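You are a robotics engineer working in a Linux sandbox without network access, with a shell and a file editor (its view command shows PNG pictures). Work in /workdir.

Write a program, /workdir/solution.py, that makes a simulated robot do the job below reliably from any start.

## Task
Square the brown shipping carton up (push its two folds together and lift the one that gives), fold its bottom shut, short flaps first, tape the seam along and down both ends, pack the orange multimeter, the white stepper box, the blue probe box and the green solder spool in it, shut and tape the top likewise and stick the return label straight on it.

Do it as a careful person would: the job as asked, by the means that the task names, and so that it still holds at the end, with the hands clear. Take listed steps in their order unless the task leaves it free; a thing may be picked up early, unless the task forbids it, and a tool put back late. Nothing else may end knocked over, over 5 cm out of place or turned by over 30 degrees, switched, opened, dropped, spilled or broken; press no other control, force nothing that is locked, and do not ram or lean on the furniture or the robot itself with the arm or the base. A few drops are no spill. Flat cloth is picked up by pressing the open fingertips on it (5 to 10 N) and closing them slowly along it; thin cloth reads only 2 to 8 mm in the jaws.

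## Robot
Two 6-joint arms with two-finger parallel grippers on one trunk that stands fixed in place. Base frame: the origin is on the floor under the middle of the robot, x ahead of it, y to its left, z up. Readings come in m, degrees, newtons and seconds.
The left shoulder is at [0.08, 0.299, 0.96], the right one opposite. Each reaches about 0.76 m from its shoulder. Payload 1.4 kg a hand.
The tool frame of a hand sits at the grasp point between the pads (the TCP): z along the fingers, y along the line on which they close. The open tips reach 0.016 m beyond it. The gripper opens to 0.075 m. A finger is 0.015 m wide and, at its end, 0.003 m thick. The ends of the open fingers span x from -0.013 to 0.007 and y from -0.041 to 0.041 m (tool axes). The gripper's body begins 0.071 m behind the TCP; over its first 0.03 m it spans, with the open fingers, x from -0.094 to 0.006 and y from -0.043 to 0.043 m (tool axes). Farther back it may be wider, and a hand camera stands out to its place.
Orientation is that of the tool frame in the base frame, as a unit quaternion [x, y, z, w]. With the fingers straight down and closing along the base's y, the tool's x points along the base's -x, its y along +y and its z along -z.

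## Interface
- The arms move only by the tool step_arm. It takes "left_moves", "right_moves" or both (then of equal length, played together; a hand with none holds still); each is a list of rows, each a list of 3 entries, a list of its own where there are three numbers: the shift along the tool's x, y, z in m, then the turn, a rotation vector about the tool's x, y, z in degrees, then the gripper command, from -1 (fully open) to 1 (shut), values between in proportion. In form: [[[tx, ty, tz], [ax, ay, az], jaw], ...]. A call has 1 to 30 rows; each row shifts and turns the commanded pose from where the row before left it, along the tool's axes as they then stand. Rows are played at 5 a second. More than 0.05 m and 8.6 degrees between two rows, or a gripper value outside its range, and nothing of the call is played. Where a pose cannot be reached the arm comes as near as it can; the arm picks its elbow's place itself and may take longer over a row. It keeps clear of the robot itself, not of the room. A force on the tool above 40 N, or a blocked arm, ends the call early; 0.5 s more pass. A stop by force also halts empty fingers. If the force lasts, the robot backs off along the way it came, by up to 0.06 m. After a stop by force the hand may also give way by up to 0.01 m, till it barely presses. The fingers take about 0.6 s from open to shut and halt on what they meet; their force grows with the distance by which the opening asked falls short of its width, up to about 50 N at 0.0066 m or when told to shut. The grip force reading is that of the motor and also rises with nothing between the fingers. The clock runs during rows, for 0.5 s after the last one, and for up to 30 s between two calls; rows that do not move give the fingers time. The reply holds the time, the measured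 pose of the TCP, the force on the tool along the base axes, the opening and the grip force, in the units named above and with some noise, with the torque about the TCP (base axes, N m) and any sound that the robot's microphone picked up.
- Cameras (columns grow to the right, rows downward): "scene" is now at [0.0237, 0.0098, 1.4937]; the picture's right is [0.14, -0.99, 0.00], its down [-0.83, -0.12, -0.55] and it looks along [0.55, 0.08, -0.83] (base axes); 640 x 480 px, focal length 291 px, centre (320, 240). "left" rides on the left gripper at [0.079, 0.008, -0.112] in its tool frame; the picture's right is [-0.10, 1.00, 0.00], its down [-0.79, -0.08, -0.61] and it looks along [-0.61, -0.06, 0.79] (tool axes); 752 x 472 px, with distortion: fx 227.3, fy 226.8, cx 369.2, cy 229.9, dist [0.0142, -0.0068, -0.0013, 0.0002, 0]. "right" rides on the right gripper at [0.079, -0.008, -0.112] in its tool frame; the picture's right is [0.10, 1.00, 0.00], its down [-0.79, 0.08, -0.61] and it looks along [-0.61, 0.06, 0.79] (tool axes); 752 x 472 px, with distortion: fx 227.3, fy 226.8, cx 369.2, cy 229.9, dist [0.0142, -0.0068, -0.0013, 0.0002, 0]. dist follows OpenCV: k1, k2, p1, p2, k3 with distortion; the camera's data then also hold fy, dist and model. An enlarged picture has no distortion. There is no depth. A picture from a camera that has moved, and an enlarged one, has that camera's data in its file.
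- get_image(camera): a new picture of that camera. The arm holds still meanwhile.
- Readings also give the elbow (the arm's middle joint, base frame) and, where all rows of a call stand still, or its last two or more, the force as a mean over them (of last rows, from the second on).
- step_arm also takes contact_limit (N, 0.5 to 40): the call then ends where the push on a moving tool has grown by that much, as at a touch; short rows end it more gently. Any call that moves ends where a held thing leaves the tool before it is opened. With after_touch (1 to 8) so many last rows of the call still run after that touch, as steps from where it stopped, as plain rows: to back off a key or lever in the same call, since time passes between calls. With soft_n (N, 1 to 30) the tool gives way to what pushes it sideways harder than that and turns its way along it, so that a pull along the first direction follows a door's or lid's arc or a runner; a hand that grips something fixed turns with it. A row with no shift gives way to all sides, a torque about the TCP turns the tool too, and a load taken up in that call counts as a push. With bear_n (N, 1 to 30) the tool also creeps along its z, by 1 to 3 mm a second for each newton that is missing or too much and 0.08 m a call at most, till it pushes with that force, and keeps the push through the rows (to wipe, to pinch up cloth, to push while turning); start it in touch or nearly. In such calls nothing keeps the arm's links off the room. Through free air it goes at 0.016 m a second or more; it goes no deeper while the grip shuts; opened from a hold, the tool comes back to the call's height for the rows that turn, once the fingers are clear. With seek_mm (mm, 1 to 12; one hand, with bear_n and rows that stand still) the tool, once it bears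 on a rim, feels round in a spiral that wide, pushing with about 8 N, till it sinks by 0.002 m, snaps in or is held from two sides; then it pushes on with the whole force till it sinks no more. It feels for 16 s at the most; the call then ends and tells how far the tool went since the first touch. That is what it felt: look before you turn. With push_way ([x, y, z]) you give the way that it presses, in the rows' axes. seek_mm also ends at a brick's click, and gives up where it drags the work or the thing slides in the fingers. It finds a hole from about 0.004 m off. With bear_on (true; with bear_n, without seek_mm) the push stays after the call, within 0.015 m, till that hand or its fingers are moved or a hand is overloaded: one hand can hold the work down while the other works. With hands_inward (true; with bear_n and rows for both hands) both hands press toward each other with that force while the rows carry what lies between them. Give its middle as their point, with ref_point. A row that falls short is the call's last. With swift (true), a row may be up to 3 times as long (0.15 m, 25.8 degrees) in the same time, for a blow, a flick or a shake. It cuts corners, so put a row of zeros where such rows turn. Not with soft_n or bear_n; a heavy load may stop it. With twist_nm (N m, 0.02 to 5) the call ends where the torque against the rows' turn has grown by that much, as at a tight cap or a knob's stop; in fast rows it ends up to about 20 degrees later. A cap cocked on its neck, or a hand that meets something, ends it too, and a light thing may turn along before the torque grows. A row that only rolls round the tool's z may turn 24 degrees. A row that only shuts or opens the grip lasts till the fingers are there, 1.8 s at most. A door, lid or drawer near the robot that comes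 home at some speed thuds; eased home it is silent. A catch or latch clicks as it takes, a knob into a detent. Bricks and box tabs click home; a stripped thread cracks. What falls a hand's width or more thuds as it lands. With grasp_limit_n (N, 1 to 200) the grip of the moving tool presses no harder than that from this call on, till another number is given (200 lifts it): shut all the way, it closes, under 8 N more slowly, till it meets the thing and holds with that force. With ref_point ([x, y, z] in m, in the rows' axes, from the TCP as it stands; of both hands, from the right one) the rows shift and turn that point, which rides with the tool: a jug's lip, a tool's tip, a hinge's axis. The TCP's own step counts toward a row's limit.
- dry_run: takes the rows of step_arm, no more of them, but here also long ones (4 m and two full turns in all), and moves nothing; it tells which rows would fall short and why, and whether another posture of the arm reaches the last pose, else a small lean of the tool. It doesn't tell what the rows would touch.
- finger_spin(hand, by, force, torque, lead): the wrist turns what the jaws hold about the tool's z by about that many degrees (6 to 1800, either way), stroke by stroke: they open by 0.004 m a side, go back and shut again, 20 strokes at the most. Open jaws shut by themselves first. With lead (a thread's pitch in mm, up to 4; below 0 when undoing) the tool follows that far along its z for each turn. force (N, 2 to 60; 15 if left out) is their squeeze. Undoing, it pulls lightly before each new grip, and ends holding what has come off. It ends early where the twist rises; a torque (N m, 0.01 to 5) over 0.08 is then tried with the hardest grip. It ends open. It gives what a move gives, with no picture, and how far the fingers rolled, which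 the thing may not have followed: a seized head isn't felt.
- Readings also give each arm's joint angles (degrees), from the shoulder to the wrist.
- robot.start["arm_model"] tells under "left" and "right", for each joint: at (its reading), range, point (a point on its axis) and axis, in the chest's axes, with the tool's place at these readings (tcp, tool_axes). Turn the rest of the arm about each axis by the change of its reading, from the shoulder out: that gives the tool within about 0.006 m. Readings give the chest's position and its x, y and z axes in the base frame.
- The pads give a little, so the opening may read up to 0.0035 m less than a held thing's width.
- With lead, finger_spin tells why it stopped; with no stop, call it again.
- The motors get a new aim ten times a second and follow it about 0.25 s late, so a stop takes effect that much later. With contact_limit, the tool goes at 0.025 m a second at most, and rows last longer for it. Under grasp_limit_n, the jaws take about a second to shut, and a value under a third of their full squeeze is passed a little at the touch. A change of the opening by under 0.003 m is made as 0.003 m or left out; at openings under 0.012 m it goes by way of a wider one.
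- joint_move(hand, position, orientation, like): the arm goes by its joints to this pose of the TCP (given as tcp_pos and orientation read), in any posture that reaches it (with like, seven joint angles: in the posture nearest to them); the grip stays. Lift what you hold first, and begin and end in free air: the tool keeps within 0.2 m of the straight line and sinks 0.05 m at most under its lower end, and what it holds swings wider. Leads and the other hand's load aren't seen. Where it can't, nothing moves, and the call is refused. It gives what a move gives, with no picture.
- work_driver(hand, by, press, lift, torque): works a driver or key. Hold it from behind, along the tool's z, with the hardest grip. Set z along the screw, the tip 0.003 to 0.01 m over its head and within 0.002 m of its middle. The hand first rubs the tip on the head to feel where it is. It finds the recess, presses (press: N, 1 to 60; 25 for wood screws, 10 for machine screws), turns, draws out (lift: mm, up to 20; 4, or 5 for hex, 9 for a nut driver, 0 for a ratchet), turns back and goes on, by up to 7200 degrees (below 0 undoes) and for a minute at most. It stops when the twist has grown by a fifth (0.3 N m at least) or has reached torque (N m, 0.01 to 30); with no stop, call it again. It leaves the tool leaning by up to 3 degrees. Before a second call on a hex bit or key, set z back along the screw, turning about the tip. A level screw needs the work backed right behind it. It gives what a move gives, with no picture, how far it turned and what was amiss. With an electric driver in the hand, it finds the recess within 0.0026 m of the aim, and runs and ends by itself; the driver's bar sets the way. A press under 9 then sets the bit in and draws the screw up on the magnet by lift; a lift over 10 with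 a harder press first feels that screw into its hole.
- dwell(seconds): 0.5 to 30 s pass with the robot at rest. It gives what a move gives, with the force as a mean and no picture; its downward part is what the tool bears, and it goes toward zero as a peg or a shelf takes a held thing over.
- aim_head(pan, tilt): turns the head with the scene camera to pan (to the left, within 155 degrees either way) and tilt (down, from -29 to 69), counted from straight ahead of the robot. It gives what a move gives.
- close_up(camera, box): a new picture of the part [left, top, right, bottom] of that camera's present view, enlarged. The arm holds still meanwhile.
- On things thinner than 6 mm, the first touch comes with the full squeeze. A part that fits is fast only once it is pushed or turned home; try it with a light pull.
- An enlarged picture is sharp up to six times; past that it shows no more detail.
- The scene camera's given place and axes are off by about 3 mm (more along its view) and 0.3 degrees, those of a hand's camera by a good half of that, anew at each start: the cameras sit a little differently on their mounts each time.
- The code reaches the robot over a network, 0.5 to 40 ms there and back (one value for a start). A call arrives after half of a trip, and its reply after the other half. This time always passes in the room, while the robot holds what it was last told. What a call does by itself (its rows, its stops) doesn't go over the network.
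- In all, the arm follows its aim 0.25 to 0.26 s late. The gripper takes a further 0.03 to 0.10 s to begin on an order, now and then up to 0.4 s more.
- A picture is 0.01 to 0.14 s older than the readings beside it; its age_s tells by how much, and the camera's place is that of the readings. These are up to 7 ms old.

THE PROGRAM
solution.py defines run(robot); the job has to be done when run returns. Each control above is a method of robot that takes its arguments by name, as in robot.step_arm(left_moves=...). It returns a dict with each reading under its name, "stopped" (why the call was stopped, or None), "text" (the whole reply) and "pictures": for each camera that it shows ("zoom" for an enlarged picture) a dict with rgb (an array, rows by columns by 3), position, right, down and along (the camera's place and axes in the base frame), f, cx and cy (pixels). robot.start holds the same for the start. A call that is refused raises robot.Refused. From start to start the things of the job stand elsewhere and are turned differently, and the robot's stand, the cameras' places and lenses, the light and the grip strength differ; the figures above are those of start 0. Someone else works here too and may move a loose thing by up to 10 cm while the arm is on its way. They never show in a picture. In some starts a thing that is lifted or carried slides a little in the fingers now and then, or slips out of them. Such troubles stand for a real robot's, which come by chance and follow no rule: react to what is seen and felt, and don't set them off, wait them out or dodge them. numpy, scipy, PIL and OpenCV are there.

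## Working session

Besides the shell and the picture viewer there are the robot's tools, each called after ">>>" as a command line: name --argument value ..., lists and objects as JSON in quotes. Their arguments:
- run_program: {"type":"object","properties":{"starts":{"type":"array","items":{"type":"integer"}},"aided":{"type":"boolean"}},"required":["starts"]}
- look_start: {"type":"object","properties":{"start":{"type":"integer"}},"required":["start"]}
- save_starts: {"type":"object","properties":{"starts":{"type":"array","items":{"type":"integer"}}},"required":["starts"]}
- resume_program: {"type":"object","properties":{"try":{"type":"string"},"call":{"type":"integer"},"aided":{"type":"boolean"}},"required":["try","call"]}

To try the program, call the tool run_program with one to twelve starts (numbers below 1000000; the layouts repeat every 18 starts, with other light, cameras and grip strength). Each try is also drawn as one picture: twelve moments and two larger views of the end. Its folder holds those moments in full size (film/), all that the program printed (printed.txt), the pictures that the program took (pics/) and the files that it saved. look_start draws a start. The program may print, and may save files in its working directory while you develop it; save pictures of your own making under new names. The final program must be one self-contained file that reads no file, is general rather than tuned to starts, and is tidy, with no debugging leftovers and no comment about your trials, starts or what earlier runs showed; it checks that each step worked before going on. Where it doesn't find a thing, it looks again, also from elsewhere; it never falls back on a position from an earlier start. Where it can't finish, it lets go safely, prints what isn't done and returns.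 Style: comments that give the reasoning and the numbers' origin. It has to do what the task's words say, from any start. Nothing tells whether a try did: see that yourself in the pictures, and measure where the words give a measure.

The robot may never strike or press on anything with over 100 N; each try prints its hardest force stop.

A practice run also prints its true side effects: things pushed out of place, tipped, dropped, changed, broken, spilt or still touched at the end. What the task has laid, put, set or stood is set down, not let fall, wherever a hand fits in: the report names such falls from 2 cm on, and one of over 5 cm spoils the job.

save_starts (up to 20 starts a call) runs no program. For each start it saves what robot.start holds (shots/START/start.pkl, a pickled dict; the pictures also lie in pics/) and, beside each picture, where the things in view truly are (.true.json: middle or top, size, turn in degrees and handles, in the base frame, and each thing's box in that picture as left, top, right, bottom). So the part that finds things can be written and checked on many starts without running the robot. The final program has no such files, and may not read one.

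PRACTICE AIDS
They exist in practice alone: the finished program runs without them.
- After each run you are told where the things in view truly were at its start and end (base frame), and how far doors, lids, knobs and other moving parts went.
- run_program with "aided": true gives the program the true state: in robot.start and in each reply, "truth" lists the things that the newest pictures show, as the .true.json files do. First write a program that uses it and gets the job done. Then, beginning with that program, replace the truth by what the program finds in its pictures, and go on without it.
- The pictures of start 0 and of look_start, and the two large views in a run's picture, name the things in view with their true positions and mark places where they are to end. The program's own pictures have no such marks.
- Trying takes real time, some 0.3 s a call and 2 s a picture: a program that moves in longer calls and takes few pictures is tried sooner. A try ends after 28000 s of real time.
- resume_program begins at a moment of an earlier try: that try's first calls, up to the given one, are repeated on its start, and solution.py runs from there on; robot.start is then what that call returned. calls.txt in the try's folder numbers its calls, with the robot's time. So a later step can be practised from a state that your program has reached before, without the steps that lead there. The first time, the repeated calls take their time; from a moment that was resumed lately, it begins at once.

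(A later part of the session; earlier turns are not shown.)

```bash
cd /workdir && cat src/shape.py src/flaps.py
```

```text
from find import *

# Where the carton stands to be turned over: far enough out for level hands, short of the leaflet.
TUMBLE_PLACE = dict(x=0.51, y=-0.02, yaw=0.0)


def note(rig, **changes):
    """Tell the world model what has just been done to the carton."""
    rig.world["carton"] = replace(rig.world["carton"], **changes)
    return rig.world["carton"]


def work_place(rig, ahead, left, yaw):
    return dict(x=rig.place[0] + ahead, y=rig.place[1] + left, yaw=yaw)


def between(box, place, share):
    return replace(box, **{key: getattr(box, key) + share * (value - getattr(box, key)) for key, value in place.items()})


def middle(box):
    return box.T @ pose(-WALL / 2 * UP)


def tumbled(box, pitch, depth, lift):
    """The middle of a carton that is pitched forwards and would, without the lift, just touch the table."""
    low = depth * abs(np.cos(np.radians(pitch))) + (HALF_W + CARD / 2) * abs(np.sin(np.radians(pitch)))
    return pose((box.x, box.y, TABLE + low + lift), rot(UP, box.yaw) @ rot(LEFT, pitch))


def hover(rig, plan):
    """Bring the hands to the poses and openings that plan(carton) gives. The carton may be moved meanwhile."""
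    for _ in range(4):
        poses = plan(rig.world["carton"])
        for hand, (T, width) in poses.items():
            rig.arm[hand].push_at = TIP
            travel(rig, hand, T, jaw_for(width))
        if not carton_moved(rig):
            return rig.world["carton"]
        park(rig, *poses)
        see_carton(rig)
    raise Failed("the carton does not stay in its place")


def pinch(rig, hand, grasp, back, opening=0.04):
    """Take a flap between the jaws at grasp(carton), coming in against back (in the carton's axes)."""
    box = hover(rig, lambda box: {hand: (shifted(grasp(box), box.way(*back)), opening)})
    rig.reach({hand: grasp(box)}, speed=0.015)
    need(0.0012 < rig.shut(hand) < 0.006, "the %s hand has missed its flap" % hand)
    return box


def let_go(rig, hand, back, opening=0.03):
    rig.press({hand: NO_PUSH}, 2)
    rig.open(hand, opening)
    rig.move({hand: shifted(rig.goal(hand), back)}, speed=0.02)


def slide(rig, hand, place):
    """Take the carton, held by a flap, across the table; 3 mm of lift keep its edges from catching."""
    box = rig.world["carton"]
    own = inv(box.T) @ rig.goal(hand)
    path = [between(box, place, share).T @ own for share in np.linspace(0, 1, 7)]
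    rig.press({hand: NO_PUSH}, 2)
    rig.move({hand: [shifted(T, 0.003 * UP) for T in path] + path[-1:]}, speed=0.008, turn=3)
    rig.settle(hand)
    note(rig, **place)
    return see_carton(rig)


# Squaring. The left fingertips stand on the table against the left fold; the upper tip of the slightly open right
# hand goes into the groove of the right fold, which is the one that can rise.
PRY_OPENING = 0.013
FOLD_TIP = {"left": vec(0.005, -0.003, 0.016), "right": vec(0.005, PRY_OPENING / 2 + 0.003, 0.016)}


def seat(box):
    """A frame on the table under the middle of the wall that the carton lies on."""
    return pose((box.x, box.y, TABLE), rot(UP, box.yaw)) @ pose(-HALF_W * np.sin(np.radians(box.skew)) * LEFT)


def at_fold(S, hand, style, y, z):
    along, lean, tilt = style
    R = S[:3, :3] @ rot(AHEAD, -SIDE[hand] * lean) @ rot(LEFT, -tilt) @ axes(-UP, -AHEAD)
    return pose(apply(S, (along, y, z)) - R @ FOLD_TIP[hand], R)


def fold_arc(angle):
    """Where the right fingertip is (across, up) when the right wall has risen by this angle."""
    return -0.108 - 0.15 * np.cos(np.radians(angle)), 0.0035 + 0.15 * np.sin(np.radians(angle))


def fold_styles(rig, box):
    """For each hand the place along the fold, the outward lean and the forward tilt that it can use here."""
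    S, styles = seat(box), {}
    stations = {"left": [(0.12, 0.003), (0.1, 0.003), (-0.01, 0.015)],
                "right": [(-0.272, 0.0095), fold_arc(45), fold_arc(90), fold_arc(90) - vec(0.11, 0), fold_arc(137) - vec(0.11, 0)]}
    for hand, points in stations.items():
        ways = [(200 * abs(along) + 0.3 * abs(lean - 30) + 0.1 * abs(tilt - 30), hand, [at_fold(S, hand, (along, lean, tilt), *p) for p in points], (along, lean, tilt))
                for along, lean, tilt in product((0, -0.015, 0.015), (30, 22) if hand == "left" else (30,), (30, 20, 10, 0, 40))]
        styles[hand] = best_way(rig, ways, PRY_OPENING, skip=("carton", "table"))
        need(styles[hand], "the %s hand has no room at the carton's fold" % hand)
    return styles


def square_up(rig):
    box = see_carton(rig, "skew")
    if abs(box.skew) < 12:
        return
    risen = max(0.0, 90 + box.skew)
    start = {"left": vec(0.106, 0.003), "right": vec(-0.2615, 0.0095) if risen < 8 else vec(*fold_arc(risen))}

    def tips(box, out, up):
        return {h: at_fold(seat(box), h, style, *(start[h] + (SIDE[h] * out, up))) for h, style in fold_styles(rig, box).items()}

    def pushes(left, right):
        return {"left": S[:3, :3] @ left, "right": S[:3, :3] @ right}

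    box = hover(rig, lambda box: {h: (T, PRY_OPENING * (h == "right")) for h, T in tips(box, 0.012, 0.05).items()})
    S, style = seat(box), fold_styles(rig, box)
    for hand in HANDS:
        rig.arm[hand].push_at = FOLD_TIP[hand]
    rig.reach(tips(box, 0.01, 0.015), speed=0.015)
    rig.reach(tips(box, 0.008, 0.004))
    rig.move({h: [T] * 3 for h, T in tips(box, 0.008, 0).items()}, push=pushes((0, 0, -2), (0, 0, -2)))
    rig.move(tips(box, 0, 0), speed=0.003, push=pushes((0, -3, -2), (0, 3, -2)))
    if risen < 8:
        # The flat creases hold until the squeeze is some 15 N with the fold lifted by a centimetre.
        rig.press(pushes((0, -8, -6), (0, 8, -2)), 4)
        paths = {"left": [rig.goal("left")] * 4, "right": [shifted(rig.goal("right"), 0.012 * UP)] * 4}
        for force in (8, 11, 13, 15, 17, 19):
            if not rig.move(paths, push=pushes((0, -force, -6), (0, force, 0)), may_stop=True):
                break
            if apply(inv(S) @ rig.at("right"), FOLD_TIP["right"])[2] > 0.022:
                break
    # The squeeze has shifted the carton a little: the left fingertips tell where its fold is now.
    S = S @ pose((apply(inv(S) @ rig.at("left"), FOLD_TIP["left"])[1] - 0.1015) * LEFT)

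    def swing_wall(angles, forces, left=None, bear=0.0, down=0.0):
        # The push leads from the rising fold to the anchored one, so that the carton is neither lifted nor dragged.
        leads = [force * unit((0, 0.22 + 0.15 * np.cos(a), -0.15 * np.sin(a))) for a, force in zip(np.radians(angles), forces)]
        paths = {"right": [at_fold(S, "right", style["right"], *fold_arc(a)) for a in angles]}
        if left is not None:
            paths["left"] = [at_fold(S, "left", style["left"], *left)] * len(angles)
        rig.move(paths, speed=0.008, push={"right": [S[:3, :3] @ lead - down * UP for lead in leads],
                                           "left": [S[:3, :3] @ vec(0, -0.7 * lead[1], -bear) for lead in leads]})

    for angles in ((12, 12, 20, 20, 30), (45, 60, 75, 90, 90)):
        angles = np.maximum(angles, risen)
        swing_wall(angles, np.interp(angles, (12, 20, 30, 45, 60, 75), (16, 13, 9, 7, 5, 4)), (0.1005, 0.003), bear=6)
        note(rig, skew=angles[-1] - 90.0)
        note(rig, **dict(zip("xy", apply(S, HALF_W * np.sin(np.radians(angles[-1] - 90)) * LEFT))))
        need(abs(see_carton(rig, "skew").skew + 90 - angles[-1]) < 15, "the carton has not opened")
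    # Card springs back by half of its bend, so it is bent 45 degrees past square. To have room for that, the carton
    # first goes to the right end of the patch that it lay on.
    swing_wall([90] * 2, [3] * 2, (0.1035, 0.003))
    swing_wall([90] * 2, [3] * 2, (0.1025, 0.015))
    S = S @ pose(-0.11 * LEFT)
    swing_wall([90] * 2, [3] * 2, (0.1005, 0.015))
    swing_wall([92] * 2, [2] * 2, down=5)
    rig.move({"left": [at_fold(S, "left", style["left"], *p) for p in ((0.12, 0.035), (0.21, 0.14))]}, push={"left": NO_PUSH})
    swing_wall((105, 120, 130, 138, 138, 138), [2] * 6, down=4)
    swing_wall((130, 115, 100, 85, 70), [0] * 5)
    rig.move({"right": shifted(rig.goal("right"), S[:3, :3] @ vec(0, -0.03, 0.06))})
    note(rig, x=S[0, 3], y=S[1, 3], skew=-6.0)
    park(rig, *HANDS)
    need(abs(see_carton(rig, "skew").skew) < 12, "the carton has not stayed square")


def raising(box, place, hand, lean, pitch):
    """The grasp on the upper long flap of the lying carton, and the path that stands it up with that end on top.
    The hand comes pitched down a little; as its jaws shut, the carton tips by as much on its far edge."""
    def own(pitch):
        return inv(middle(box)) @ leaning(box.T, box.on_flap("far", 0, 0.045, 0, SIDE[hand] * (lean - 25) / 1000), SIDE[hand] * lean, pitch, 90 - 90 * SIDE[hand])

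    depth = WALL / 2 + (CARD / 2 if box.under else FLAP)
    edge = apply(middle(box), (-HALF_W - CARD / 2, 0, -depth))
    x, y, _ = edge + rot(box.way(y=1), pitch) @ (middle(box)[:3, 3] - edge)
    path = [tumbled(between(replace(box, x=x, y=y), place, min(1, 1.3 * share)), (pitch - 90) * (1 - share), depth,
                    0.025 * abs(np.sin(np.pi * share)) ** 0.6) @ own(0) for share in np.linspace(0, 1, 9)]
    grasp = shifted(middle(box) @ own(pitch), -0.003 * UP)
    return [shifted(grasp, box.way(0.012, 0.03 * SIDE[hand], 0.04)), grasp] + path


def stand_up(rig):
    box = see_carton(rig, "skew", otherwise=replace(rig.world["carton"], lying=False))
    if not box.lying:
        return
    place = work_place(rig, -0.015, 0.03, 0.0)
    ways = [(abs(pitch - 15) + 0.1 * abs(lean - 40), hand, raising(box, place, hand, lean, pitch), (hand, lean, pitch))
            for hand, lean, pitch in product(HANDS, (25, 35, 45, 55, 62), (10, 15, 20, 25))]
    way = best_way(rig, ways, 0.05, skip=("carton",))
    need(way, "no hand can raise the carton where it lies")
    hand = way[0]
    box = pinch(rig, hand, lambda box: raising(box, place, *way)[1], (0.012, 0.03 * SIDE[hand], 0.04), 0.05)
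    rig.move({hand: raising(box, place, *way)[2:]}, speed=0.01, turn=4)
    rig.settle(hand)
    let_go(rig, hand, note(rig, lying=False, **place).way(0, 0.02 * SIDE[hand], 0.06))
    park(rig, hand)
    need(not see_carton(rig, "skew", otherwise=replace(box, **place)).lying, "the carton has not stood up")


def clasp(rig, hands_at, places, width, own):
    """Squeeze the carton between its end walls with 8 N and take its middle through the places(carton).
    hands_at(out) gives both hands in the frame of that middle, out from the walls."""
    def both(C, out):
        return {h: C @ T for h, T in hands_at(out).items()}

    box = hover(rig, lambda box: {h: (shifted(T, 0.06 * UP), width) for h, T in both(middle(box), 0.03).items()})
    path = places(box)
    for hand in HANDS:
        rig.arm[hand].push_at = own[hand]
    rig.reach({h: [T, both(middle(box), 0.012)[h]] for h, T in both(middle(box), 0.025).items()}, speed=0.02)
    rig.move(both(middle(box), 0), speed=0.004)
    rig.press({h: -SIDE[h] * box.way(y=8) for h in HANDS}, 4)
    rig.move({h: [both(C, 0)[h] for C in path] for h in HANDS}, speed=0.008, turn=3, push={h: [-SIDE[h] * 8 * C[:3, 1] for C in path] for h in HANDS})
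    rig.press(dict.fromkeys(HANDS, NO_PUSH), 4)
    rig.move(both(path[-1], 0.025), speed=0.008)
    rig.move({h: shifted(T, 0.1 * UP) for h, T in both(path[-1], 0.035).items()})


def swivel(rig, place):
    """Turn the shut carton on the table, between the fingertips' straight edges, and then shift it."""
    def places(box):
        turned = [replace(box, yaw=yaw) for yaw in np.linspace(box.yaw, place["yaw"], 6)]
        return [shifted(middle(b), 0.003 * UP) for b in turned + [replace(box, **place)]] + [middle(replace(box, **place))]

    def fingers(hand, lean, tilt, out=0.0):
        return leaning(np.eye(4), (0, SIDE[hand] * (HALF_L + CARD / 2 + out), 0.01), SIDE[hand] * lean, tilt, 90 + 90 * SIDE[hand] * np.sign(40 - lean), edge(lean))

    def edge(lean):
        # The straight edge of the fingers takes a small lean; the slanted edge needs a large one.
        return vec(0.004 if lean < 40 else -0.007, 0, 0.016)

    style = {}
    for hand in HANDS:
        ways = [(0.1 * abs(tilt + 20) + 0.05 * lean, hand, [C @ fingers(hand, lean, tilt) for C in places(rig.world["carton"])], (lean, tilt))
                for lean, tilt in product((22, 35, 58), (0, -20, -40, -60, -75))]
        style[hand] = best_way(rig, ways, 0.04, skip=("carton",))
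        need(style[hand], "the %s hand cannot turn the carton" % hand)
    clasp(rig, lambda out: {h: fingers(h, *style[h], out) for h in HANDS}, places, 0.04, {h: edge(style[h][0]) for h in HANDS})
    note(rig, **place)
    park(rig, *HANDS)
    return see_carton(rig)


def tip_over(rig):
    """Lay the carton, taped end up, on its far side. Each open hand straddles a near upright edge, and the edge of
    its outer pad, which grips where the fingers' backs would slide, bears on the end wall."""
    def tipped(box):
        return Carton(box.x - 0.06, box.y, box.yaw, -box.skew, lying=True, under=90)

    box = rig.world["carton"]
    if box.lying or (box := see_carton(rig, otherwise=tipped(box))).lying:
        return
    if abs(box.yaw) > 8 or np.hypot(box.x - TUMBLE_PLACE["x"], box.y - TUMBLE_PLACE["y"]) > 0.02:
        need(abs(swivel(rig, TUMBLE_PLACE).yaw) < 12, "the carton has not turned")
    turns = {h: rot(LEFT, 15) @ rot(UP, -SIDE[h] * 38) @ axes(AHEAD, -UP) for h in HANDS}
    pads = {h: vec(-0.0015, np.sign(R[1, 1]) * SIDE[h] * MAX_OPENING / 2, 0.016) for h, R in turns.items()}

    def hands_at(out):
        return {h: pose(vec(0.03 - HALF_W - 0.4 * out, SIDE[h] * (HALF_L + CARD / 2 + out), -0.005) - R @ pads[h], R) for h, R in turns.items()}

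    def places(box):
        steps = [(pitch, 0.02) for pitch in (0, 10, 20, 30, 45, 60, 75)] + [(90, 0.015), (90, 0)]
        return [tumbled(replace(box, x=box.x - 0.06 * pitch / 90), pitch, WALL / 2 + FLAP, lift) for pitch, lift in steps]

    clasp(rig, hands_at, places, MAX_OPENING, pads)
    box = rig.world["carton"]
    rig.world["carton"] = tipped(box)
    park(rig, *HANDS)
    need(see_carton(rig, otherwise=box).lying, "the carton has not tipped over")
from shape import *


def crease_force(name, angle):
    """What a fingertip 0.06 m from the hinge has to push with; a crease is stiffest just before it breaks."""
    if name in ("far", "near"):
        return np.interp(angle, (0, 15, 30, 60, 90), (0, 7, 8, 5, 4))
    return 4.2 * min(1, angle / 12)


def push_flap(rig, hand, name, finger, angles, forces=None):
    """Take a flap through these angles with a fingertip, while the other hand pushes back as hard."""
    box, holder = rig.world["carton"], other(hand)
    forces = [crease_force(name, a) for a in angles] if forces is None else forces
    # The push stays flatter than the flap's normal, so that friction never drags the fingertip down to the hinge.
    slopes = np.interp(angles, (0, 30, 60, 90, 180), (-5, 8, 45, 90, 180))
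    pushes = np.array([-force * box.flap(name, slope)[:3, :3] @ OUT[name] for slope, force in zip(slopes, forces)])
    bearing = rig.arm[holder].push * UP
    rig.move({hand: [finger(box, a) for a in angles], holder: [rig.goal(holder)] * len(angles)}, speed=0.008,
             push={hand: pushes, holder: bearing - pushes * (1, 1, 0)})


def come_to_flap(rig, hand, finger, angle, width):
    """Bring the fingertip to just outside a flap that stands at this angle."""
    box = hover(rig, lambda box: {hand: (shifted(finger(box, angle, 0.03), 0.04 * UP), width)})
    rig.reach({hand: finger(box, angle, 0.022)})
    rig.move({hand: finger(box, angle, 0.008)}, speed=0.008)


def far_corner(box, angle=0.0):
    """The left hand on the left corner of the far flap, low enough to stay out of the right hand's way."""
    return leaning(box.flap("far", angle), box.on_flap("far", angle, 0.035, 0, 0.082), 62)


def crease_short(rig, hand):
    """Bend the short flap on this hand's side well into the carton: from 122 degrees it springs back to about 60."""
    def finger(box, angle, off=0.006):
        reach = np.interp(angle, (0, 45, 90), (0.056, 0.066, 0.06))
        return leaning(box.T, box.on_flap(hand, angle, reach, off, 0.055), SIDE[hand] * 32, -20, 90 - 90 * SIDE[hand])

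    come_to_flap(rig, hand, finger, 0, 0.0)
    for angles in ((0, 7, 15, 22, 30), (45, 60), (75, 90, 105, 122)):
        push_flap(rig, hand, hand, finger, angles)
    push_flap(rig, hand, hand, finger, (100, 75, 55), (2, 0, 0))
    box = note(rig, **{hand: 60.0})
    rig.move({hand: shifted(rig.goal(hand), box.way(0, 0.03 * SIDE[hand], 0.07))})


def shut_short_flaps(rig):
    """Crease both short flaps, press them down and trap them under the far long flap."""
    box = see_carton(rig, "skew")
    if box.far > 20:
        return
    if box.left < 45:
        pinch(rig, "right", lambda box: leaning(box.T, box.on_flap("far", 0, 0.048, 0, -0.035), -50, 0, 180), (0, 0, 0.06))
        see_carton(rig, "skew")
        crease_short(rig, "left")
        see_carton(rig, "skew")
    pinch(rig, "left", far_corner, (0, 0.05, 0.03))
    if rig.arm["right"].jaw == SHUT:
        let_go(rig, "right", 0.07 * UP)
    if slide(rig, "left", work_place(rig, -0.015, -0.01, 10.0)).right < 45:
        crease_short(rig, "right")

    def bridge(box, z):
        # The fingers' slanted edges, laid level, span the gap between the two flaps.
        return leaning(box.T, apply(box.T, (-0.027, 0.056, z)), -40, own=vec(-0.008, 0, 0.016))

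    see_carton(rig, "skew")
    box = hover(rig, lambda box: {"right": (bridge(box, 0.11), 0.0)})
    rig.arm["right"].push_at = vec(-0.05, 0, -0.02)
    rig.reach({"right": bridge(box, 0.05)})
    rig.move({"right": [bridge(box, -0.008)] * 3}, speed=0.008, push={"right": -6 * UP})
    need(rig.miss("right")[2] < 0.012, "the short flaps have not gone down")
    rig.press({"left": -5 * UP}, 2)
    rig.move({"left": [far_corner(box, a) for a in (8, 15, 22, 30, 30, 40, 50)]}, speed=0.008, turn=4)
    rig.move({"right": [bridge(box, 0.02), shifted(bridge(box, 0.13), box.way(-0.015))]}, speed=0.012, push={"right": NO_PUSH})
    note(rig, far=50.0, left=85.0, right=85.0)
    park(rig, "right")
    # From 72 degrees the far flap springs back to about 35, which still holds the short ones.
    rig.move({"left": [far_corner(box, a) for a in (58, 65, 72, 72)]}, speed=0.008, turn=4)
    rig.move({"left": [far_corner(box, a) for a in (60, 48, 36)]}, speed=0.01, push={"left": NO_PUSH})
    let_go(rig, "left", box.way(0, 0.05, 0.02), 0.02)
    note(rig, far=35.0)
    park(rig, "left")
    need(see_carton(rig, "far").far > 20, "the far flap has not stayed bent")


def shut_long_flaps(rig):
    """Turn the carton so that the seam suits the tape gun, and crease both long flaps flat."""
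    if see_carton(rig, "far", "near").near > 25:
        return
    pinch(rig, "right", lambda box: leaning(box.T, box.on_flap("near", 0, 0.045), -15, 0, 180), (0, 0, 0.06))
    box = slide(rig, "right", work_place(rig, 0, 0, 55.0))
    inner_tip = vec(0, -0.039, 0.016)

    def left_finger(box, angle, off=0.004):
        reach = np.interp(angle, (30, 60, 90), (0.064, 0.066, 0.062))
        return leaning(box.T, box.on_flap("far", angle, reach, off, 0.03), 45, np.interp(angle, (0, 90), (10, 25)), 0, inner_tip)

    def right_finger(box, angle, off=0.005):
        return leaning(box.T, box.on_flap("near", angle, np.interp(angle, (0, 45, 90), (0.058, 0.066, 0.058)), off), -12, -45, -90)

    # The near flap jams on the short ones unless the far flap holds them right down.
    come_to_flap(rig, "left", left_finger, min(box.far, 45) - 5, MAX_OPENING)
    rig.arm["left"].push_at = inner_tip
    push_flap(rig, "left", "far", left_finger, (45, 60, 75, 90, 90), (2, 5, 5.5, 6, 6))
    rig.press({"left": -10 * UP}, 2, jaws={"left": jaw_for(0.064)})
    need(abs(rig.miss("left")[2]) < 0.012, "the far flap has not gone down")
    note(rig, far=90.0, left=90.0, right=90.0)
    let_go(rig, "right", 0.07 * UP)
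    come_to_flap(rig, "right", right_finger, 0, 0.0)
    for angles in ((0, 7, 15), (22, 30), (45, 60), (75, 90, 90)):
        push_flap(rig, "right", "near", right_finger, angles)
    box = note(rig, far=50.0, near=42.0)
    rig.move({"right": [right_finger(box, a) for a in (70, 50, 40)] + [right_finger(box, 40, 0.04)]}, speed=0.01, push={"right": NO_PUSH})
    rig.move({"left": shifted(rig.goal("left"), box.way(0.02, 0, 0.08))}, speed=0.01, push={"left": NO_PUSH})
    park(rig, *HANDS)
    box = see_carton(rig, "far", "near")
    need(min(box.far, box.near) > 25, "a long flap has not stayed bent")
```

```bash
cd /workdir && cat src/tape.py src/pack.py src/label.py
```

```text
from flaps import *

# The gun's weight in N (from the arm's sag under it) and the point where it acts.
GUN_WEIGHT, GUN_BALANCE = 4.0, vec(0.11, 0.01, 0)


def handle_grasp(tilt, along, camera_side):
    return pose((along, 0, -0.005), axes(rot(LEFT, -tilt) @ -UP, camera_side * AHEAD))


# Taping needs the camera on the roll's side of the hand. The wrist cannot turn that far where the gun is found, so
# the gun is first laid down across with the other grasp; that also clears the carton's place.
CARRY_GRASP, WORK_GRASP = handle_grasp(0, 0.02, -1), handle_grasp(15, 0.04, 1)
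GUN_OPENING = 0.048


def hold_gun(rig, grasp):
    """Let the arm's model know the gun in its jaws; grasp is the tool's pose in the gun's frame."""
    arm = rig.arm["right"]
    arm.hold("gun", gun_blocks(np.eye(4)), grasp)
    arm.weight, arm.weight_at, arm.push_at = GUN_WEIGHT, apply(inv(grasp), GUN_BALANCE), apply(inv(grasp), ROLLER)


def see_held_gun(rig):
    """The grasp as it is now."""
    need(abs(rig.width("right") - HANDLE_WIDTH) < 0.004, "the tape gun has slipped out")
    return rig.arm["right"].grasp


def take_gun(rig, grasp):
    gun = come_over(rig, "right", "gun", lambda gun: shifted(gun.T @ grasp, 0.06 * UP), GUN_OPENING)
    rig.reach({"right": gun.T @ grasp}, speed=0.02)
    need(abs(rig.shut("right") - HANDLE_WIDTH) < 0.004, "the right hand has missed the tape gun")
    hold_gun(rig, grasp)
    rig.gun_home = rig.gun_home or gun
    del rig.world["gun"]
    rig.move({"right": shifted(gun.T @ grasp, 0.04 * UP)}, speed=0.008)


def put_gun(rig, gun):
    travel(rig, "right", shifted(gun.T @ rig.arm["right"].grasp, 0.04 * UP), speed=0.025)
    hold_gun(rig, see_held_gun(rig))
    T = gun.T @ rig.arm["right"].grasp
    rig.reach({"right": [shifted(T, 0.02 * UP), shifted(T, 0.002 * UP)]}, speed=0.008)
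    rig.arm["right"].weight = 0.0
    rig.move({"right": [T] * 3})
    rig.open("right", GUN_OPENING)
    rig.world["gun"] = gun
    rig.move({"right": shifted(rig.goal("right"), 0.07 * UP)})
    park(rig, "right")


def gun_place(rig, guns, grasps, others):
    """The best of these (cost, gun) that has room among the others and that the hand can take by all the grasps."""
    ways = []
    for cost, gun in guns:
        poses = [shifted(gun.T @ grasp, up * UP) for grasp in grasps for up in (0, 0.06)]
        if on_table(rig, *apply(gun.T, ROLL)[:2], 0.9 * ROLL_RADIUS) and min(rig.arm["right"].margin(T) for T in poses) > 1:
            gap = apart(gun, others)
            if gap > 0.006:
                ways.append((cost + 600 * max(0, 0.025 - gap), "right", poses, gun))
    return best_way(rig, ways, GUN_OPENING, skip=("gun", "carton", "table"), enough=(7, 0.012))


def gun_rest(rig):
    """A place for the gun that is clear of all the places that the carton will take."""
    box = replace(rig.world["carton"], lying=False)
    cartons = [replace(box, **work_place(rig, 0, 0, yaw)) for yaw in (-38, 0, 20, 38, 55)] + [replace(box, **TUMBLE_PLACE)]
    guns = [(0.0, Gun(x, y, yaw)) for x, y, yaw in product(np.arange(0.26, 0.51, 0.02), np.arange(-0.54, -0.17, 0.02), (-100, -85, -70, -55, 40, 52, 64, 76, 88))]
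    gun = gun_place(rig, guns, (CARRY_GRASP, WORK_GRASP), on_top(rig.world, "gun", "carton") + [block for box in cartons for block in box.blocks()])
    need(gun, "there is no free place for the tape gun")
    return gun


def lay_gun_ready(rig):
    rest = gun_rest(rig)
    take_gun(rig, CARRY_GRASP)
    put_gun(rig, rest)


def put_gun_back(rig):
    """Back to where it was found, or up to 0.03 m from there if the carton now stands too near."""
    home = rig.gun_home
    guns = [(400 * np.hypot(dx, dy) + 0.3 * abs(turn), Gun(home.x + dx, home.y + dy, home.yaw + turn))
            for dx, dy, turn in product((0, -0.015, 0.015), (0, -0.012, -0.025), (0, -5, 5))]
    gun = gun_place(rig, guns, (CARRY_GRASP,), on_top(rig.world, "gun"))
    need(gun, "the tape gun's place is taken")
    take_gun(rig, CARRY_GRASP)
    put_gun(rig, gun)
    gun = find(rig, "gun")
    need(np.linalg.norm(apply(gun.T, ROLL) - apply(home.T, ROLL)) < 0.045, "the tape gun is not back in its place")


def hold_flaps_astride(rig):
    """One left fingertip on each long flap, at the end that is taped last."""
    def fingers(box, z):
        return leaning(box.T, apply(box.T, (0, 0.06, z + CARD / 2)), 50)

    box = hover(rig, lambda box: {"left": (fingers(box, 0.1), MAX_OPENING)})
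    rig.reach({"left": fingers(box, 0.065)})
    for z, force, width in ((0.04, 2, 0.075), (0.02, 6, 0.065), (0.005, 9, 0.055), (0.002, 12, 0.05)):
        rig.move({"left": [fingers(box, z)] * 2}, {"left": jaw_for(width)}, speed=0.008, push={"left": -force * UP})
    need(abs(rig.miss("left")[2]) < 0.012, "the long flaps have not gone down")
    return note(rig, far=90.0, near=90.0, left=90.0, right=90.0)


def hold_beside_seam(rig, box):
    """Once the tape holds the flaps, the left hand makes way for the gun and only steadies the carton."""
    R = box.T[:3, :3] @ axes(rot(UP, 37) @ rot(LEFT, 57) @ -UP, -UP) @ rot(UP, -70)

    def fingers(z):
        return pose(apply(box.T, (0.058, 0.03, z + CARD / 2)) - R @ TIP, R)

    lift_off(rig, "left", box.way(0, 0.03, 0.04))
    rig.move({"left": fingers(0.04)}, {"left": SHUT})
    rig.reach({"left": fingers(0.012)})
    rig.move({"left": [fingers(0.002)] * 3}, speed=0.005, push={"left": -12 * UP})


def lift_off(rig, hand, back):
    start = rig.goal(hand)
    rig.move({hand: [shifted(start, 0.003 * UP)] * 2}, push={hand: NO_PUSH})
    rig.move({hand: shifted(start, back)})


def tape_seam(rig):
    """One strip: up the far end wall, along the seam and down the near end wall, rolled on with 4 N."""
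    def gun_at(y, z, tilt):
        # The roller's middle is at (y, z) in the carton's frame; the handle stands upright, tilted back by tilt.
        R = box.T[:3, :3] @ rot(AHEAD, tilt) @ np.column_stack([-UP, -LEFT, -AHEAD])
        return pose(apply(box.T, (0, y, z + CARD / 2)) - R @ ROLLER, R) @ rig.arm["right"].grasp

    def roll(points, along=0.0, down=0.0, speed=0.005):
        rig.move({"right": [gun_at(*point) for point in points]}, speed=speed, turn=3, push={"right": box.way(0, along, -down)})

    box = see_carton(rig, "far", "near")
    take_gun(rig, WORK_GRASP)
    rig.move({"right": shifted(rig.goal("right"), 0.14 * UP)}, speed=0.02)
    box = hold_flaps_astride(rig)
    # The legs from the top and from the bottom stop just short of the wall's middle.
    end, top, leg = HALF_L + ROLLER_RADIUS, ROLLER_RADIUS - 0.002, -0.041
    travel(rig, "right", gun_at(-end - 0.02, 0.05, 5), speed=0.025)
    hold_gun(rig, see_held_gun(rig))
    rig.reach({"right": [gun_at(-end - 0.02, leg + 0.01, 5), gun_at(-end - 0.008, leg, 5)]}, speed=0.01)
    roll([(-end, leg, 5)] * 4, along=4, speed=0.004)
    roll([(-end, -0.008, 5)] * 2, along=4)
    roll([(-end, -0.008, 5)] * 2)
    roll([(-end, top + 0.005, 5), (0.022 - end, top + 0.004, 5)])
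    roll([(0.022 - end, top, 5)] * 3, down=4)
    roll([(-0.04, top, 5)] * 2, down=4)
    hold_beside_seam(rig, box)
    roll([(0.1, top, -25)] * 2, down=4, speed=0.008)
    roll([(0.108, top, -30)] * 2, down=4)
    roll([(0.108, top + 0.003, -30)] * 2)
    roll([(end + 0.005, top + 0.002, -40), (end + 0.005, -0.012, -47)])
    roll([(end, -0.014, -47)] * 3, along=-4)
    roll([(end, leg, -47)] * 2, along=-4)
    # Backing off and lifting the gun draws the tape across its blade.
    roll([(end + 0.002, leg, -47)] * 2)
    roll([(end + 0.008, leg - 0.004, -47), (end + 0.035, leg, -30), (end + 0.05, -0.02, -10)])
    roll([(end + 0.05, 0.06, 5), (end + 0.05, 0.08, 5)], speed=0.01)
    lift_off(rig, "left", 0.05 * UP)
    park(rig, "left")
    put_gun(rig, gun_rest(rig))
    box = see_carton(rig, "far", "near")
    need(min(box.far, box.near) > 78, "the tape does not hold the seam")
    note(rig, far=90.0, near=90.0)
from tape import *

# Each item's place on the carton's floor (x, y), the sideways lean that keeps the hand off the flaps there, and the
# height from which it is let go so that the jaws have room to open.
SPOTS = {"multimeter": (0.022, 0.038, 10, 0.008), "stepper box": (-0.02, 0.04, -2, 0.01), "probe box": (0.036, -0.062, 18, 0.013), "spool": (-0.018, -0.042, 0, 0.012)}
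# The hand fits into the carton only if it holds the item leaning away from its camera by about this much.
PACKING_LEANS = (-14, -12, -17)
GRASP_DEPTH = 0.014
# The probe box is taken this far from its middle so that it can reach the carton's end.
OFF_MIDDLE = {"probe box": 0.018}


def item_grasp(item, turn, lean, side):
    frame = item.T @ pose(R=rot(UP, turn))
    return leaning(frame, apply(frame, (0, -OFF_MIDDLE.get(item.name, 0), item.size[2] - GRASP_DEPTH)), lean, side)


def item_turns(item):
    return range(0, 360, 20 if item.name == "spool" else 90 if item.size[0] == item.size[1] else 180)


def opening_for(item):
    return min(MAX_OPENING, item.size[0] + 0.02)


def choose_grasp(rig, hand, item, leans, sides=(0,)):
    ways = []
    for how in product(item_turns(item), leans, sides):
        T = item_grasp(item, *how)
        ways.append((0.1 * abs(how[1] - leans[0]) + 0.5 * abs(how[2]), hand, [T, shifted(T, 0.05 * UP)], how))
    return best_way(rig, ways, opening_for(item), skip=(item.name, "table"))


def take_item(rig, hand, name):
    """Pick the item up, with a grasp fit for packing if there is one, and tell the grasp."""
    def choose(item):
        how = choose_grasp(rig, hand, item, PACKING_LEANS) or choose_grasp(rig, hand, item, (0, 10, 20, 30), (0, -8, 8))
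        need(how, "the %s cannot be reached" % name)
        return how

    chosen = []

    def above(item):
        chosen.append((item, choose(item)))
        return shifted(item_grasp(item, *chosen[-1][1]), 0.06 * UP)

    item = come_over(rig, hand, name, above, opening_for(rig.world[name]))
    how = chosen[-1][1]
    T = item_grasp(item, *how)
    rig.reach({hand: [shifted(T, 0.03 * UP), T]}, speed=0.015)
    need(abs(rig.shut(hand) - item.size[0]) < 0.005, "the %s hand has missed the %s" % (hand, name))
    rig.arm[hand].hold(name, item.blocks(), T)
    rig.carried = item, how
    del rig.world[name]
    rig.move({hand: shifted(T, 0.05 * UP)}, speed=0.015)
    return item, how


def still_held(rig, hand, item):
    need(abs(rig.width(hand) - item.size[0]) < 0.005, "the %s has slipped out" % item.name)


def lay_ready(rig, hand, item, how):
    """Set the item down where it can be taken again with a grasp that is fit for packing."""
    ways, others = [], on_top(rig.world)
    for x, y, yaw in product(np.arange(0.3, 0.51, 0.025), np.arange(0.17, 0.46, 0.035), range(0, 360, 30)):
        moved = replace(item, x=x, y=SIDE[hand] * y, yaw=yaw)
        poses = [shifted(item_grasp(moved, *grasp), up * UP) for grasp in (how, (how[0], PACKING_LEANS[0], 0)) for up in (0, 0.06)]
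        if on_table(rig, moved.x, moved.y, 0.04) and min(rig.arm[hand].margin(T) for T in poses) > 3 and apart(moved, others) > 0.02:
            ways.append((20 * np.hypot(moved.x - item.x, moved.y - item.y), hand, poses, moved))
    moved = best_way(rig, ways, opening_for(item), skip=("table",))
    need(moved, "there is no place to take the %s anew" % item.name)
    T = item_grasp(moved, *how)
    travel(rig, hand, shifted(T, 0.05 * UP), speed=0.03)
    still_held(rig, hand, item)
    rig.reach({hand: shifted(T, 0.002 * UP)}, speed=0.015)
    rig.open(hand, item.size[0] + 0.012)
    rig.world[item.name] = moved
    rig.move({hand: shifted(T, 0.06 * UP)})


def way_in(box, item, lean):
    """From high over the carton to the item's place. The hand is longer than the carton is wide and its plate is
    as wide, so it comes in lengthwise, leaning towards the robot at first to stay within the arm's reach."""
    x, y, side, drop = SPOTS[item.name]
    end = np.sign(y)
    y -= end * OFF_MIDDLE.get(item.name, 0)
    z, over = 2 * CARD + item.size[2] - GRASP_DEPTH + drop, end * min(abs(y), 0.045)
    stations = ((0.02, over, 0.235, 32), (0.02, over, 0.18, 24), (0.015, over, 0.135, max(side, 14)), (0.7 * x, y, 0.085, side + 3), (x, y, z + 0.025, side), (x, y, z, side))
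    return [leaning(box.T @ pose(R=rot(UP, 90 - 90 * end)), apply(box.T, (x, y, z - WALL)), lean, -end * side) for x, y, z, side in stations]


def nudge_multimeter(rig, hand, box):
    """Push it against the far wall, which makes room for the stepper box."""
    def fingers(x, z, side):
        return leaning(box.T, apply(box.T, (x, SPOTS["multimeter"][1], z - WALL)), -12, -side)

    rig.move({hand: fingers(0.005, 0.065, 8)}, {hand: SHUT}, speed=0.012)
    rig.reach({hand: [fingers(-0.02, 0.06, 0), fingers(-0.02, 0.028, 2)]}, speed=0.01)
    rig.reach({hand: fingers(0.016, 0.028, 8)}, speed=0.005)
    rig.move({hand: fingers(0.005, 0.06, 8)}, speed=0.012)


def turn_open_carton(rig, place):
    box = see_carton(rig)
    if abs(box.yaw - place["yaw"]) > 6 or np.hypot(box.x - place["x"], box.y - place["y"]) > 0.015:
        pinch(rig, "left", lambda box: leaning(box.T, box.on_flap("near", 0, 0.048), 20), (0, 0, 0.06))
        slide(rig, "left", place)
        let_go(rig, "left", 0.06 * UP)
        park(rig, "left")
        see_carton(rig)


def pack(rig, name):
    hand = "left" if find(rig, name).y > 0 else "right"
    # The carton's length has to lie across the arm for the wrist to turn either way in it.
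    turn_open_carton(rig, work_place(rig, -0.005, 0.015, -37.0 * SIDE[hand]))
    item, how = take_item(rig, hand, name)
    if how[1] not in PACKING_LEANS:
        lay_ready(rig, hand, item, how)
        item, how = take_item(rig, hand, name)
        need(how[1] in PACKING_LEANS, "the %s cannot be held as the carton needs it" % name)
    box = hover(rig, lambda box: {hand: (way_in(box, item, how[1])[0], 0.0)})
    path = way_in(box, item, how[1])
    still_held(rig, hand, item)
    rig.reach({hand: path[1]}, speed=0.015)
    rig.move({hand: path[2:4]}, speed=0.012, turn=4)
    rig.reach({hand: path[4:]}, speed=0.01, turn=4)
    still_held(rig, hand, item)
    rig.open(hand, item.size[0] + 0.008)
    rig.move({hand: path[-2]}, speed=0.012)
    if name == "multimeter":
        nudge_multimeter(rig, hand, box)
    rig.move({hand: path[-3::-1]}, speed=0.015, turn=5)
    park(rig, hand)
from pack import *

# The fingertips take 13 mm of the label's free end; on the carton it lies this far to the far side of the seam.
LABEL_TIP, LABEL_OFFSET = 0.044, 0.028
# A level hand is beyond the wrist's range, and its lower finger would lie on the carton.
LABEL_PITCH = 22


def flat_hand(frame, back, up, pitch, side):
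    """Jaws one above the other, pointing along the frame's x and pitched down, their tips back from its origin."""
    R = frame[:3, :3] @ rot(LEFT, pitch) @ axes(AHEAD, side * LEFT)
    return pose(apply(frame, (-back, 0, up)) - R @ vec(-0.0015, 0, 0.016), R)


def label_spot(box):
    return box.T @ pose((LABEL_OFFSET, 0, CARD / 2), rot(UP, -90))


def take_label(rig):
    """Pinch the end that juts out of the feeder and peel the label off upwards. Tells the camera's side."""
    def path(feeder, pitch, side):
        # The jaws' middle plane passes through the peel bar, about which the free end bends.
        slope = np.tan(np.radians(pitch))
        stations = [(LABEL_TIP + 0.03, 0.047 * slope), (LABEL_TIP, 0.017 * slope), (0.054, 0.02), (0.07, 0.045), (0.075, 0.09)]
        return [flat_hand(feeder.T, back, up, pitch, side) for back, up in stations]

    chosen = []

    def before(feeder):
        ways = [(0.5 * (pitch - LABEL_PITCH) + side, "left", path(feeder, pitch, side), (pitch, side)) for pitch, side in product(range(LABEL_PITCH, 44, 3), (-1, 1))]
        chosen.append(best_way(rig, ways, 0.03, skip=("feeder",), enough=(8, 0.012)))
        need(chosen[-1], "the label cannot be reached")
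        return shifted(path(feeder, *chosen[-1])[0], 0.02 * UP)

    find(rig, "feeder")
    poses = path(come_over(rig, "left", "feeder", before, 0.03), *chosen[-1])
    rig.reach({"left": poses[0]}, speed=0.015)
    rig.reach({"left": poses[1]}, speed=0.008)
    rig.shut("left")
    rig.move({"left": poses[2:]}, speed=0.006)
    side = chosen[-1][1]
    rig.arm["left"].hold("label", [Block("label", pose((0.004, 0, -0.03), rot(LEFT, 35)), (0.1, LABEL_WIDTH, 0.01))], flat_hand(np.eye(4), LABEL_TIP, 0, LABEL_PITCH, side))
    return side


def see_held_label(rig, frame):
    return np.eye(4)


def label_turn(rig):
    box = rig.world["carton"]
    label = Feeder(*label_spot(box)[:2, 3], box.yaw - 90)
    label.height = WALL + CARD
    return 0.0


def stick_label(rig):
    """Lower the label until its drooping end sticks, roll the rest down, hold it, draw the finger out and press it on."""
    def fingers(along, z):
        return leaning(box.T, apply(label_spot(box), (along, 0, z)), *style)

    def dab(along):
        rig.move({"right": fingers(along, 0.012)}, speed=0.015, push={"right": NO_PUSH})
        rig.reach({"right": fingers(along, 0.005)}, within=0.003)
        rig.move({"right": [fingers(along, 0)] * 4}, speed=0.005, push={"right": -6 * UP})

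    side = take_label(rig)
    see_carton(rig)
    box = hover(rig, lambda box: {"left": (flat_hand(label_spot(box), 0.027, 0.085, LABEL_PITCH, side), 0.0)})
    rig.settle("left")
    # The label may sit askew in the jaws: the hand is put off by as much the other way.
    spot = label_spot(box) @ inv(see_held_label(rig, label_spot(box) @ pose((LABEL_TIP - 0.027, 0, 0))))

    def holding(back, up):
        return flat_hand(spot, back, up, LABEL_PITCH, side)

    # The droop shortens the label by 17 mm, which the hand gives back as it comes down.
    rig.reach({"left": [holding(0.027, 0.085), holding(0.027, 0.068)]}, speed=0.008)
    rig.reach({"left": [holding(0.027, 0.055), holding(0.034, 0.04), holding(0.04, 0.025), holding(LABEL_TIP, 0.007)]}, speed=0.005)
    rig.arm["left"].empty()
    stations = (0.02, 0.035, 0.049, 0.005, -0.01, -0.024, -0.037, -0.05)
    ways = []
    for style in product((-25, -15, -35), (-10, -20, 0, -30), (180, 0)):
        ways.append((0.1 * abs(style[0] + 25) + 0.2 * abs(style[1]), "right", [fingers(along, z) for along, z in ((0.049, 0.04), (0.049, 0), (0, 0))], style))
    style = best_way(rig, ways, 0.05, skip=("carton",))
    need(style, "the right hand cannot press the label")
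    rig.arm["right"].push_at = TIP
    travel(rig, "right", fingers(stations[0], 0.04), jaw_for(0.05))
    dab(stations[0])
    rig.open("left", 0.006)
    rig.move({"left": [holding(0.06, 0.011), holding(0.08, 0.02)]}, speed=0.004)
    rig.move({"left": holding(0.1, 0.08)})
    park(rig, "left")
    for last, along in zip(stations, stations[1:]):
        rig.move({"right": [fingers(last, 0.004), fingers(last, 0.012)]}, speed=0.008, push={"right": NO_PUSH})
        dab(along)
    lift_off(rig, "right", 0.06 * UP)
    park(rig, "right")
    print("the label is %.1f degrees off the seam" % label_turn(rig))
```

```bash
cd /workdir && cat src/main.py src/devkit.py build.py
```

```text
from label import *


def touch_table(rig):
    """The cameras leave the heights a few millimetres off: each hand feels for the table near the carton."""
    heights = {}
    for hand in HANDS:
        def finger(x, y, z):
            return tool((x, y, TABLE + z), (0.2, 0, -1))

        places = [(x, SIDE[hand] * y) for x, y in product(np.arange(0.3, 0.6, 0.025), np.arange(0, 0.45, 0.025)) if on_table(rig, x, SIDE[hand] * y, 0.02)]
        place = best_way(rig, [(30 * np.hypot(x - 0.45, y), hand, [finger(x, y, 0)], (x, y)) for x, y in places], skip=("table",), enough=(12, 0.02))
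        need(place, "the %s hand finds no bare table" % hand)
        travel(rig, hand, finger(*place, 0.05), SHUT)
        rig.reach({hand: finger(*place, 0.012)})
        rig.move({hand: [finger(*place, -0.008)] * 2}, speed=0.003, push={hand: -3 * UP})
        heights[hand] = apply(rig.at(hand), TIP)[2] - TABLE
        rig.move({hand: finger(*place, 0.05)}, push={hand: NO_PUSH})
        park(rig, hand)
    mean = np.mean(list(heights.values()))
    rig.shift_frame(-mean * UP)
    for hand, height in heights.items():
        rig.arm[hand].base = rig.arm[hand].base + (mean - height) * UP


def get_bearings(rig):
    for hand in HANDS:
        rig.swing(hand, parked(hand))
    rig.reply = rig.robot.aim_head(pan=0, tilt=52)
    rig.overview = rig.look("scene")
    tiles = [look_at(rig, point, 0.29) for point in ((0.62, 0.36, 0.78), (0.62, 0.05, 0.8), (0.62, -0.3, 0.78))]
    need(calibrate(rig, tiles, survey(rig))[0] < 1, "the cameras and the arms do not agree")
    find_all(rig)


def find_all(rig):
    rig.overview = rig.look("scene")
    survey_table(rig)
    leaflet = find_anywhere(rig, "leaflet", Leaflet(0, 0, 0), lambda x, y: on_table(rig, x, y, 0.25), 15)
    # Its drawings have the carton's colour.
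    rig.drawings = grown((tint(rig, rig.overview, "card", None) > 0) & painted(rig.overview, [(leaflet.blocks()[0], 1)]), 1)
    find_anywhere(rig, "carton", Carton(0, 0, 0, -88, lying=True), lambda x, y: on_table(rig, x, y, 0.03), 45)
    for name in ("gun", "feeder", *ITEMS):
        find(rig, name)
    choose_place(rig)


def choose_place(rig):
    # The carton is worked on as near as lets it stand wholly on the table, and a little to the right for the gun's sake.
    rig.place = np.clip(rig.table_edge + 0.145, 0.42, 0.5), -0.03


def clear_hands(rig):
    """After a mishap: let go of the carton, set down what is carried, and take both hands away."""
    for hand in HANDS:
        arm = rig.arm[hand]
        if arm.held in ("gun", *ITEMS) and rig.width(hand) < 0.01:
            arm.empty()
        if not np.allclose(rig.goal(hand), parked(hand), atol=0.01):
            rig.press({hand: NO_PUSH}, may_stop=True)
            if arm.jaw == SHUT and not arm.held and rig.width(hand) > 0.001:
                rig.open(hand, min(MAX_OPENING, rig.width(hand) + 0.02))
            rig.move({hand: shifted(rig.goal(hand), 0.05 * UP - 0.03 * rig.goal(hand)[:3, 2])}, speed=0.012, may_stop=True)
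    for hand in sorted(HANDS, key=lambda hand: bool(rig.arm[hand].held)):
        if rig.arm[hand].held == "gun":
            put_gun(rig, gun_rest(rig))
        elif rig.arm[hand].held in ITEMS:
            lay_ready(rig, hand, *rig.carried)
        park(rig, hand)


def shut_top_short_flaps(rig):
    if rig.world["carton"].left < 45:
        turn_open_carton(rig, work_place(rig, -0.015, 0.03, 0.0))
    shut_short_flaps(rig)


def job():
    def shutting(end):
        return [("crease the %s's long flaps" % end, shut_long_flaps), ("tape the " + end, tape_seam)]

    return [("feel for the table", touch_table), ("square the carton up", square_up), ("stand it up, bottom on top", stand_up),
            ("lay the tape gun ready", lay_gun_ready), ("fold the bottom's short flaps", shut_short_flaps), *shutting("bottom"),
            ("tip the carton over", tip_over), ("stand it on its bottom", stand_up),
            *[("pack the " + name, partial(pack, name=name)) for name in ITEMS],
            ("fold the top's short flaps", shut_top_short_flaps), *shutting("top"),
            ("stick the label on", stick_label), ("put the tape gun back", put_gun_back)]


def attempt(rig, step, tries=3):
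    """Every step starts from what it sees, so after a mishap it can simply be begun again."""
    for left in reversed(range(tries)):
        try:
            look_round(rig)
            return step(rig)
        except Failed as mishap:
            print("mishap:", mishap)
            clear_hands(rig)
            if not left:
                raise


def run(robot):
    rig, steps = Rig(robot), job()
    try:
        get_bearings(rig)
        while steps:
            attempt(rig, steps[0][1])
            del steps[0]
        print("done")
    except (Failed, robot.Refused) as reason:
        print("stopped because %s; not done: %s" % (reason, "; ".join(name for name, _ in steps)))
from rig import *
import pickle, os, json, time
np.set_printoptions(precision=4, suppress=True, linewidth=170)
LOG = []
def log(*a):
    with open('log.txt', 'a') as f:
        print(*[np.round(x, 4) if isinstance(x, (float, np.floating)) else x for x in a], file=f)
class Counted:
    def __init__(self, robot, n=0):
        self._r, self.n, self.start, self.Refused, self.truth = robot, n, robot.start, robot.Refused, {}
        self._note(robot.start)
    def _note(self, r):
        for t in r.get('truth', []) or []: self.truth[t['name']] = dict(t, n=self.n)
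    def __getattr__(self, name):
        f = getattr(self._r, name)
        def call(**kw):
            self.n += 1
            r = f(**kw); self._note(r)
            if r.get('stopped'): log('  STOPPED call', self.n, name, r['stopped'])
            t = r.get('text', '')
            for line in t.split('\n'):
                if any(w in line.lower() for w in ('sound', 'short', 'heard', 'left the')) and name != 'dry_run': log('  NOTE call', self.n, line[:200], getattr(self,'q',''))
            if 'left_joint angles' in r: self.q = r['left_joint angles'], r['right_joint angles']
            return r
        return call
class Pk(pickle.Pickler):
    def persistent_id(self, o): return o.__name__ if isinstance(o, type) and globals().get(o.__name__) is o and o.__module__ == Pk.__module__ else None
class Unpk(pickle.Unpickler):
    def persistent_load(self, n): return globals()[n]
def dump(o, f): Pk(f).dump(o); f.close()
def checkpoint(name, rig, state=None):
    robot, rig.robot = rig.robot, None
    dump(dict(n=robot.n, rig={k: v for k, v in rig.__dict__.items() if k not in ('arm', 'full', 'overview')}, overview=rig.overview.__dict__, arms={h: a.__dict__ for h, a in rig.arm.items()}, state=state), open(f'ck_{name}.pkl', 'wb'))
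    rig.robot = robot
    log('CHECKPOINT', name, 'call', robot.n, 't', rig.reply['t'])
def restore(robot, run, name):
    d = Unpk(open(f'/workdir/runs/{run}/ck_{name}.pkl', 'rb')).load()
    rig = Rig.__new__(Rig); rig.__dict__.update(d['rig']); rig.robot = Counted(robot, d['n']); rig.arm = {}
    for h, a in d['arms'].items():
        rig.arm[h] = Arm(h, a['aim']); rig.arm[h].__dict__.update(a)
    if 'full' in (d['state'] or {}):
        rig.full = Camera.__new__(Camera); rig.full.K, rig.full.T = d['state']['full']
    if not hasattr(rig, 'offset'):
        rig.offset = np.zeros(3); rig.shift_frame(vec(0.005, 0, 0.002)); rig.grey = vec(68, 76, 83)
    if 'overview' in d: rig.overview = Camera.__new__(Camera); rig.overview.__dict__.update(d['overview'])
    return rig, d['state']
def snap(rig, name, centre=None, half=110, cam='scene'):
    if centre is None: c = rig.look(cam)
    else:
        u, v = rig.full.project(centre) if cam == 'scene' else centre
        u = np.clip(u, half, 640 - half); v = np.clip(v, half * .75, 480 - half * .75)
        c = rig.look(cam, (u - half, v - half * .75, u + half, v + half * .75))
    cv2.imwrite(f's_{name}.png', c.rgb[..., ::-1]); json.dump(dict(K=c.K.tolist(), T=c.T.tolist()), open(f's_{name}.json', 'w'))
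    return c
def show(rig, label, hands=HANDS):
    log(label, f'[{rig.robot.n}]', *[f"{h[0]}: p{rig.at(h)[:3,3]} miss{((rig.at(h)[:3,3]-rig.goal(h)[:3,3])*1000).round(1)} F{rig.force(h)} w{rig.width(h)}" for h in hands])
def angles(rig):
    T = rig.robot.truth
    o = ''
    for k, t in T.items():
        if t['n'] != rig.robot.n: continue
        if 'now' in t: o += ''.join(w[0] for w in k.split()[3:]).upper() + ('k' if 'back' in k else '') + f"={t['now']:.0f} "
        elif k == 'brown shipping carton' or 'gun' in k: o += f"{k.split()[-1]}{t['centre']} yaw{t['yaw']} tilt{t['tilt']} "
    log('   truth', o)
def rec(rig, hands=HANDS):
    with open('rec.pkl', 'ab') as f:
        for h in hands:
            pickle.dump(dict(h=h, aim=rig.arm[h].aim, q=rig.joints(h), read=rig.read(h), F=rig.force(h), M=np.array(rig.reply[h + '_ft_torque']), mean=h + '_mean force' in rig.reply), f)
def hsnap(rig, name, hand, point, half=60):
    """close-up of a world point with a hand camera"""
    c = rig.look(hand); u, v = c.project(point)
    u = np.clip(u, half, 752 - half); v = np.clip(v, half * .628, 472 - half * .628)
    c = rig.look(hand, (u - half, v - half * .628, u + half, v + half * .628))
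    cv2.imwrite(f's_{name}.png', c.rgb[..., ::-1]); json.dump(dict(K=c.K.tolist(), T=c.T.tolist()), open(f's_{name}.json', 'w'))
    return c
def run(robot):
    try: trial(robot)
    except Failed as e: log('Failed:', e)
"""Concatenate src parts into solution.py:  python3 build.py part1 part2 ..."""
import sys,re,os
parts=sys.argv[1:]
names=[os.path.basename(f)[:-3] for f in os.listdir('src') if f.endswith('.py')]
out=[]
for p in parts:
    f=p if p.endswith('.py') else f'src/{p}.py'
    t=open(f).read()
    t=re.sub(r'^from (%s) import .*\n'%'|'.join(names),'',t,flags=re.M)
    out.append(t.strip('\n'))
f=os.environ.get('OUT','solution.py');open(f,'w').write('\n\n\n'.join(out)+'\n')
compile(open(f).read(),'solution.py','exec')
```

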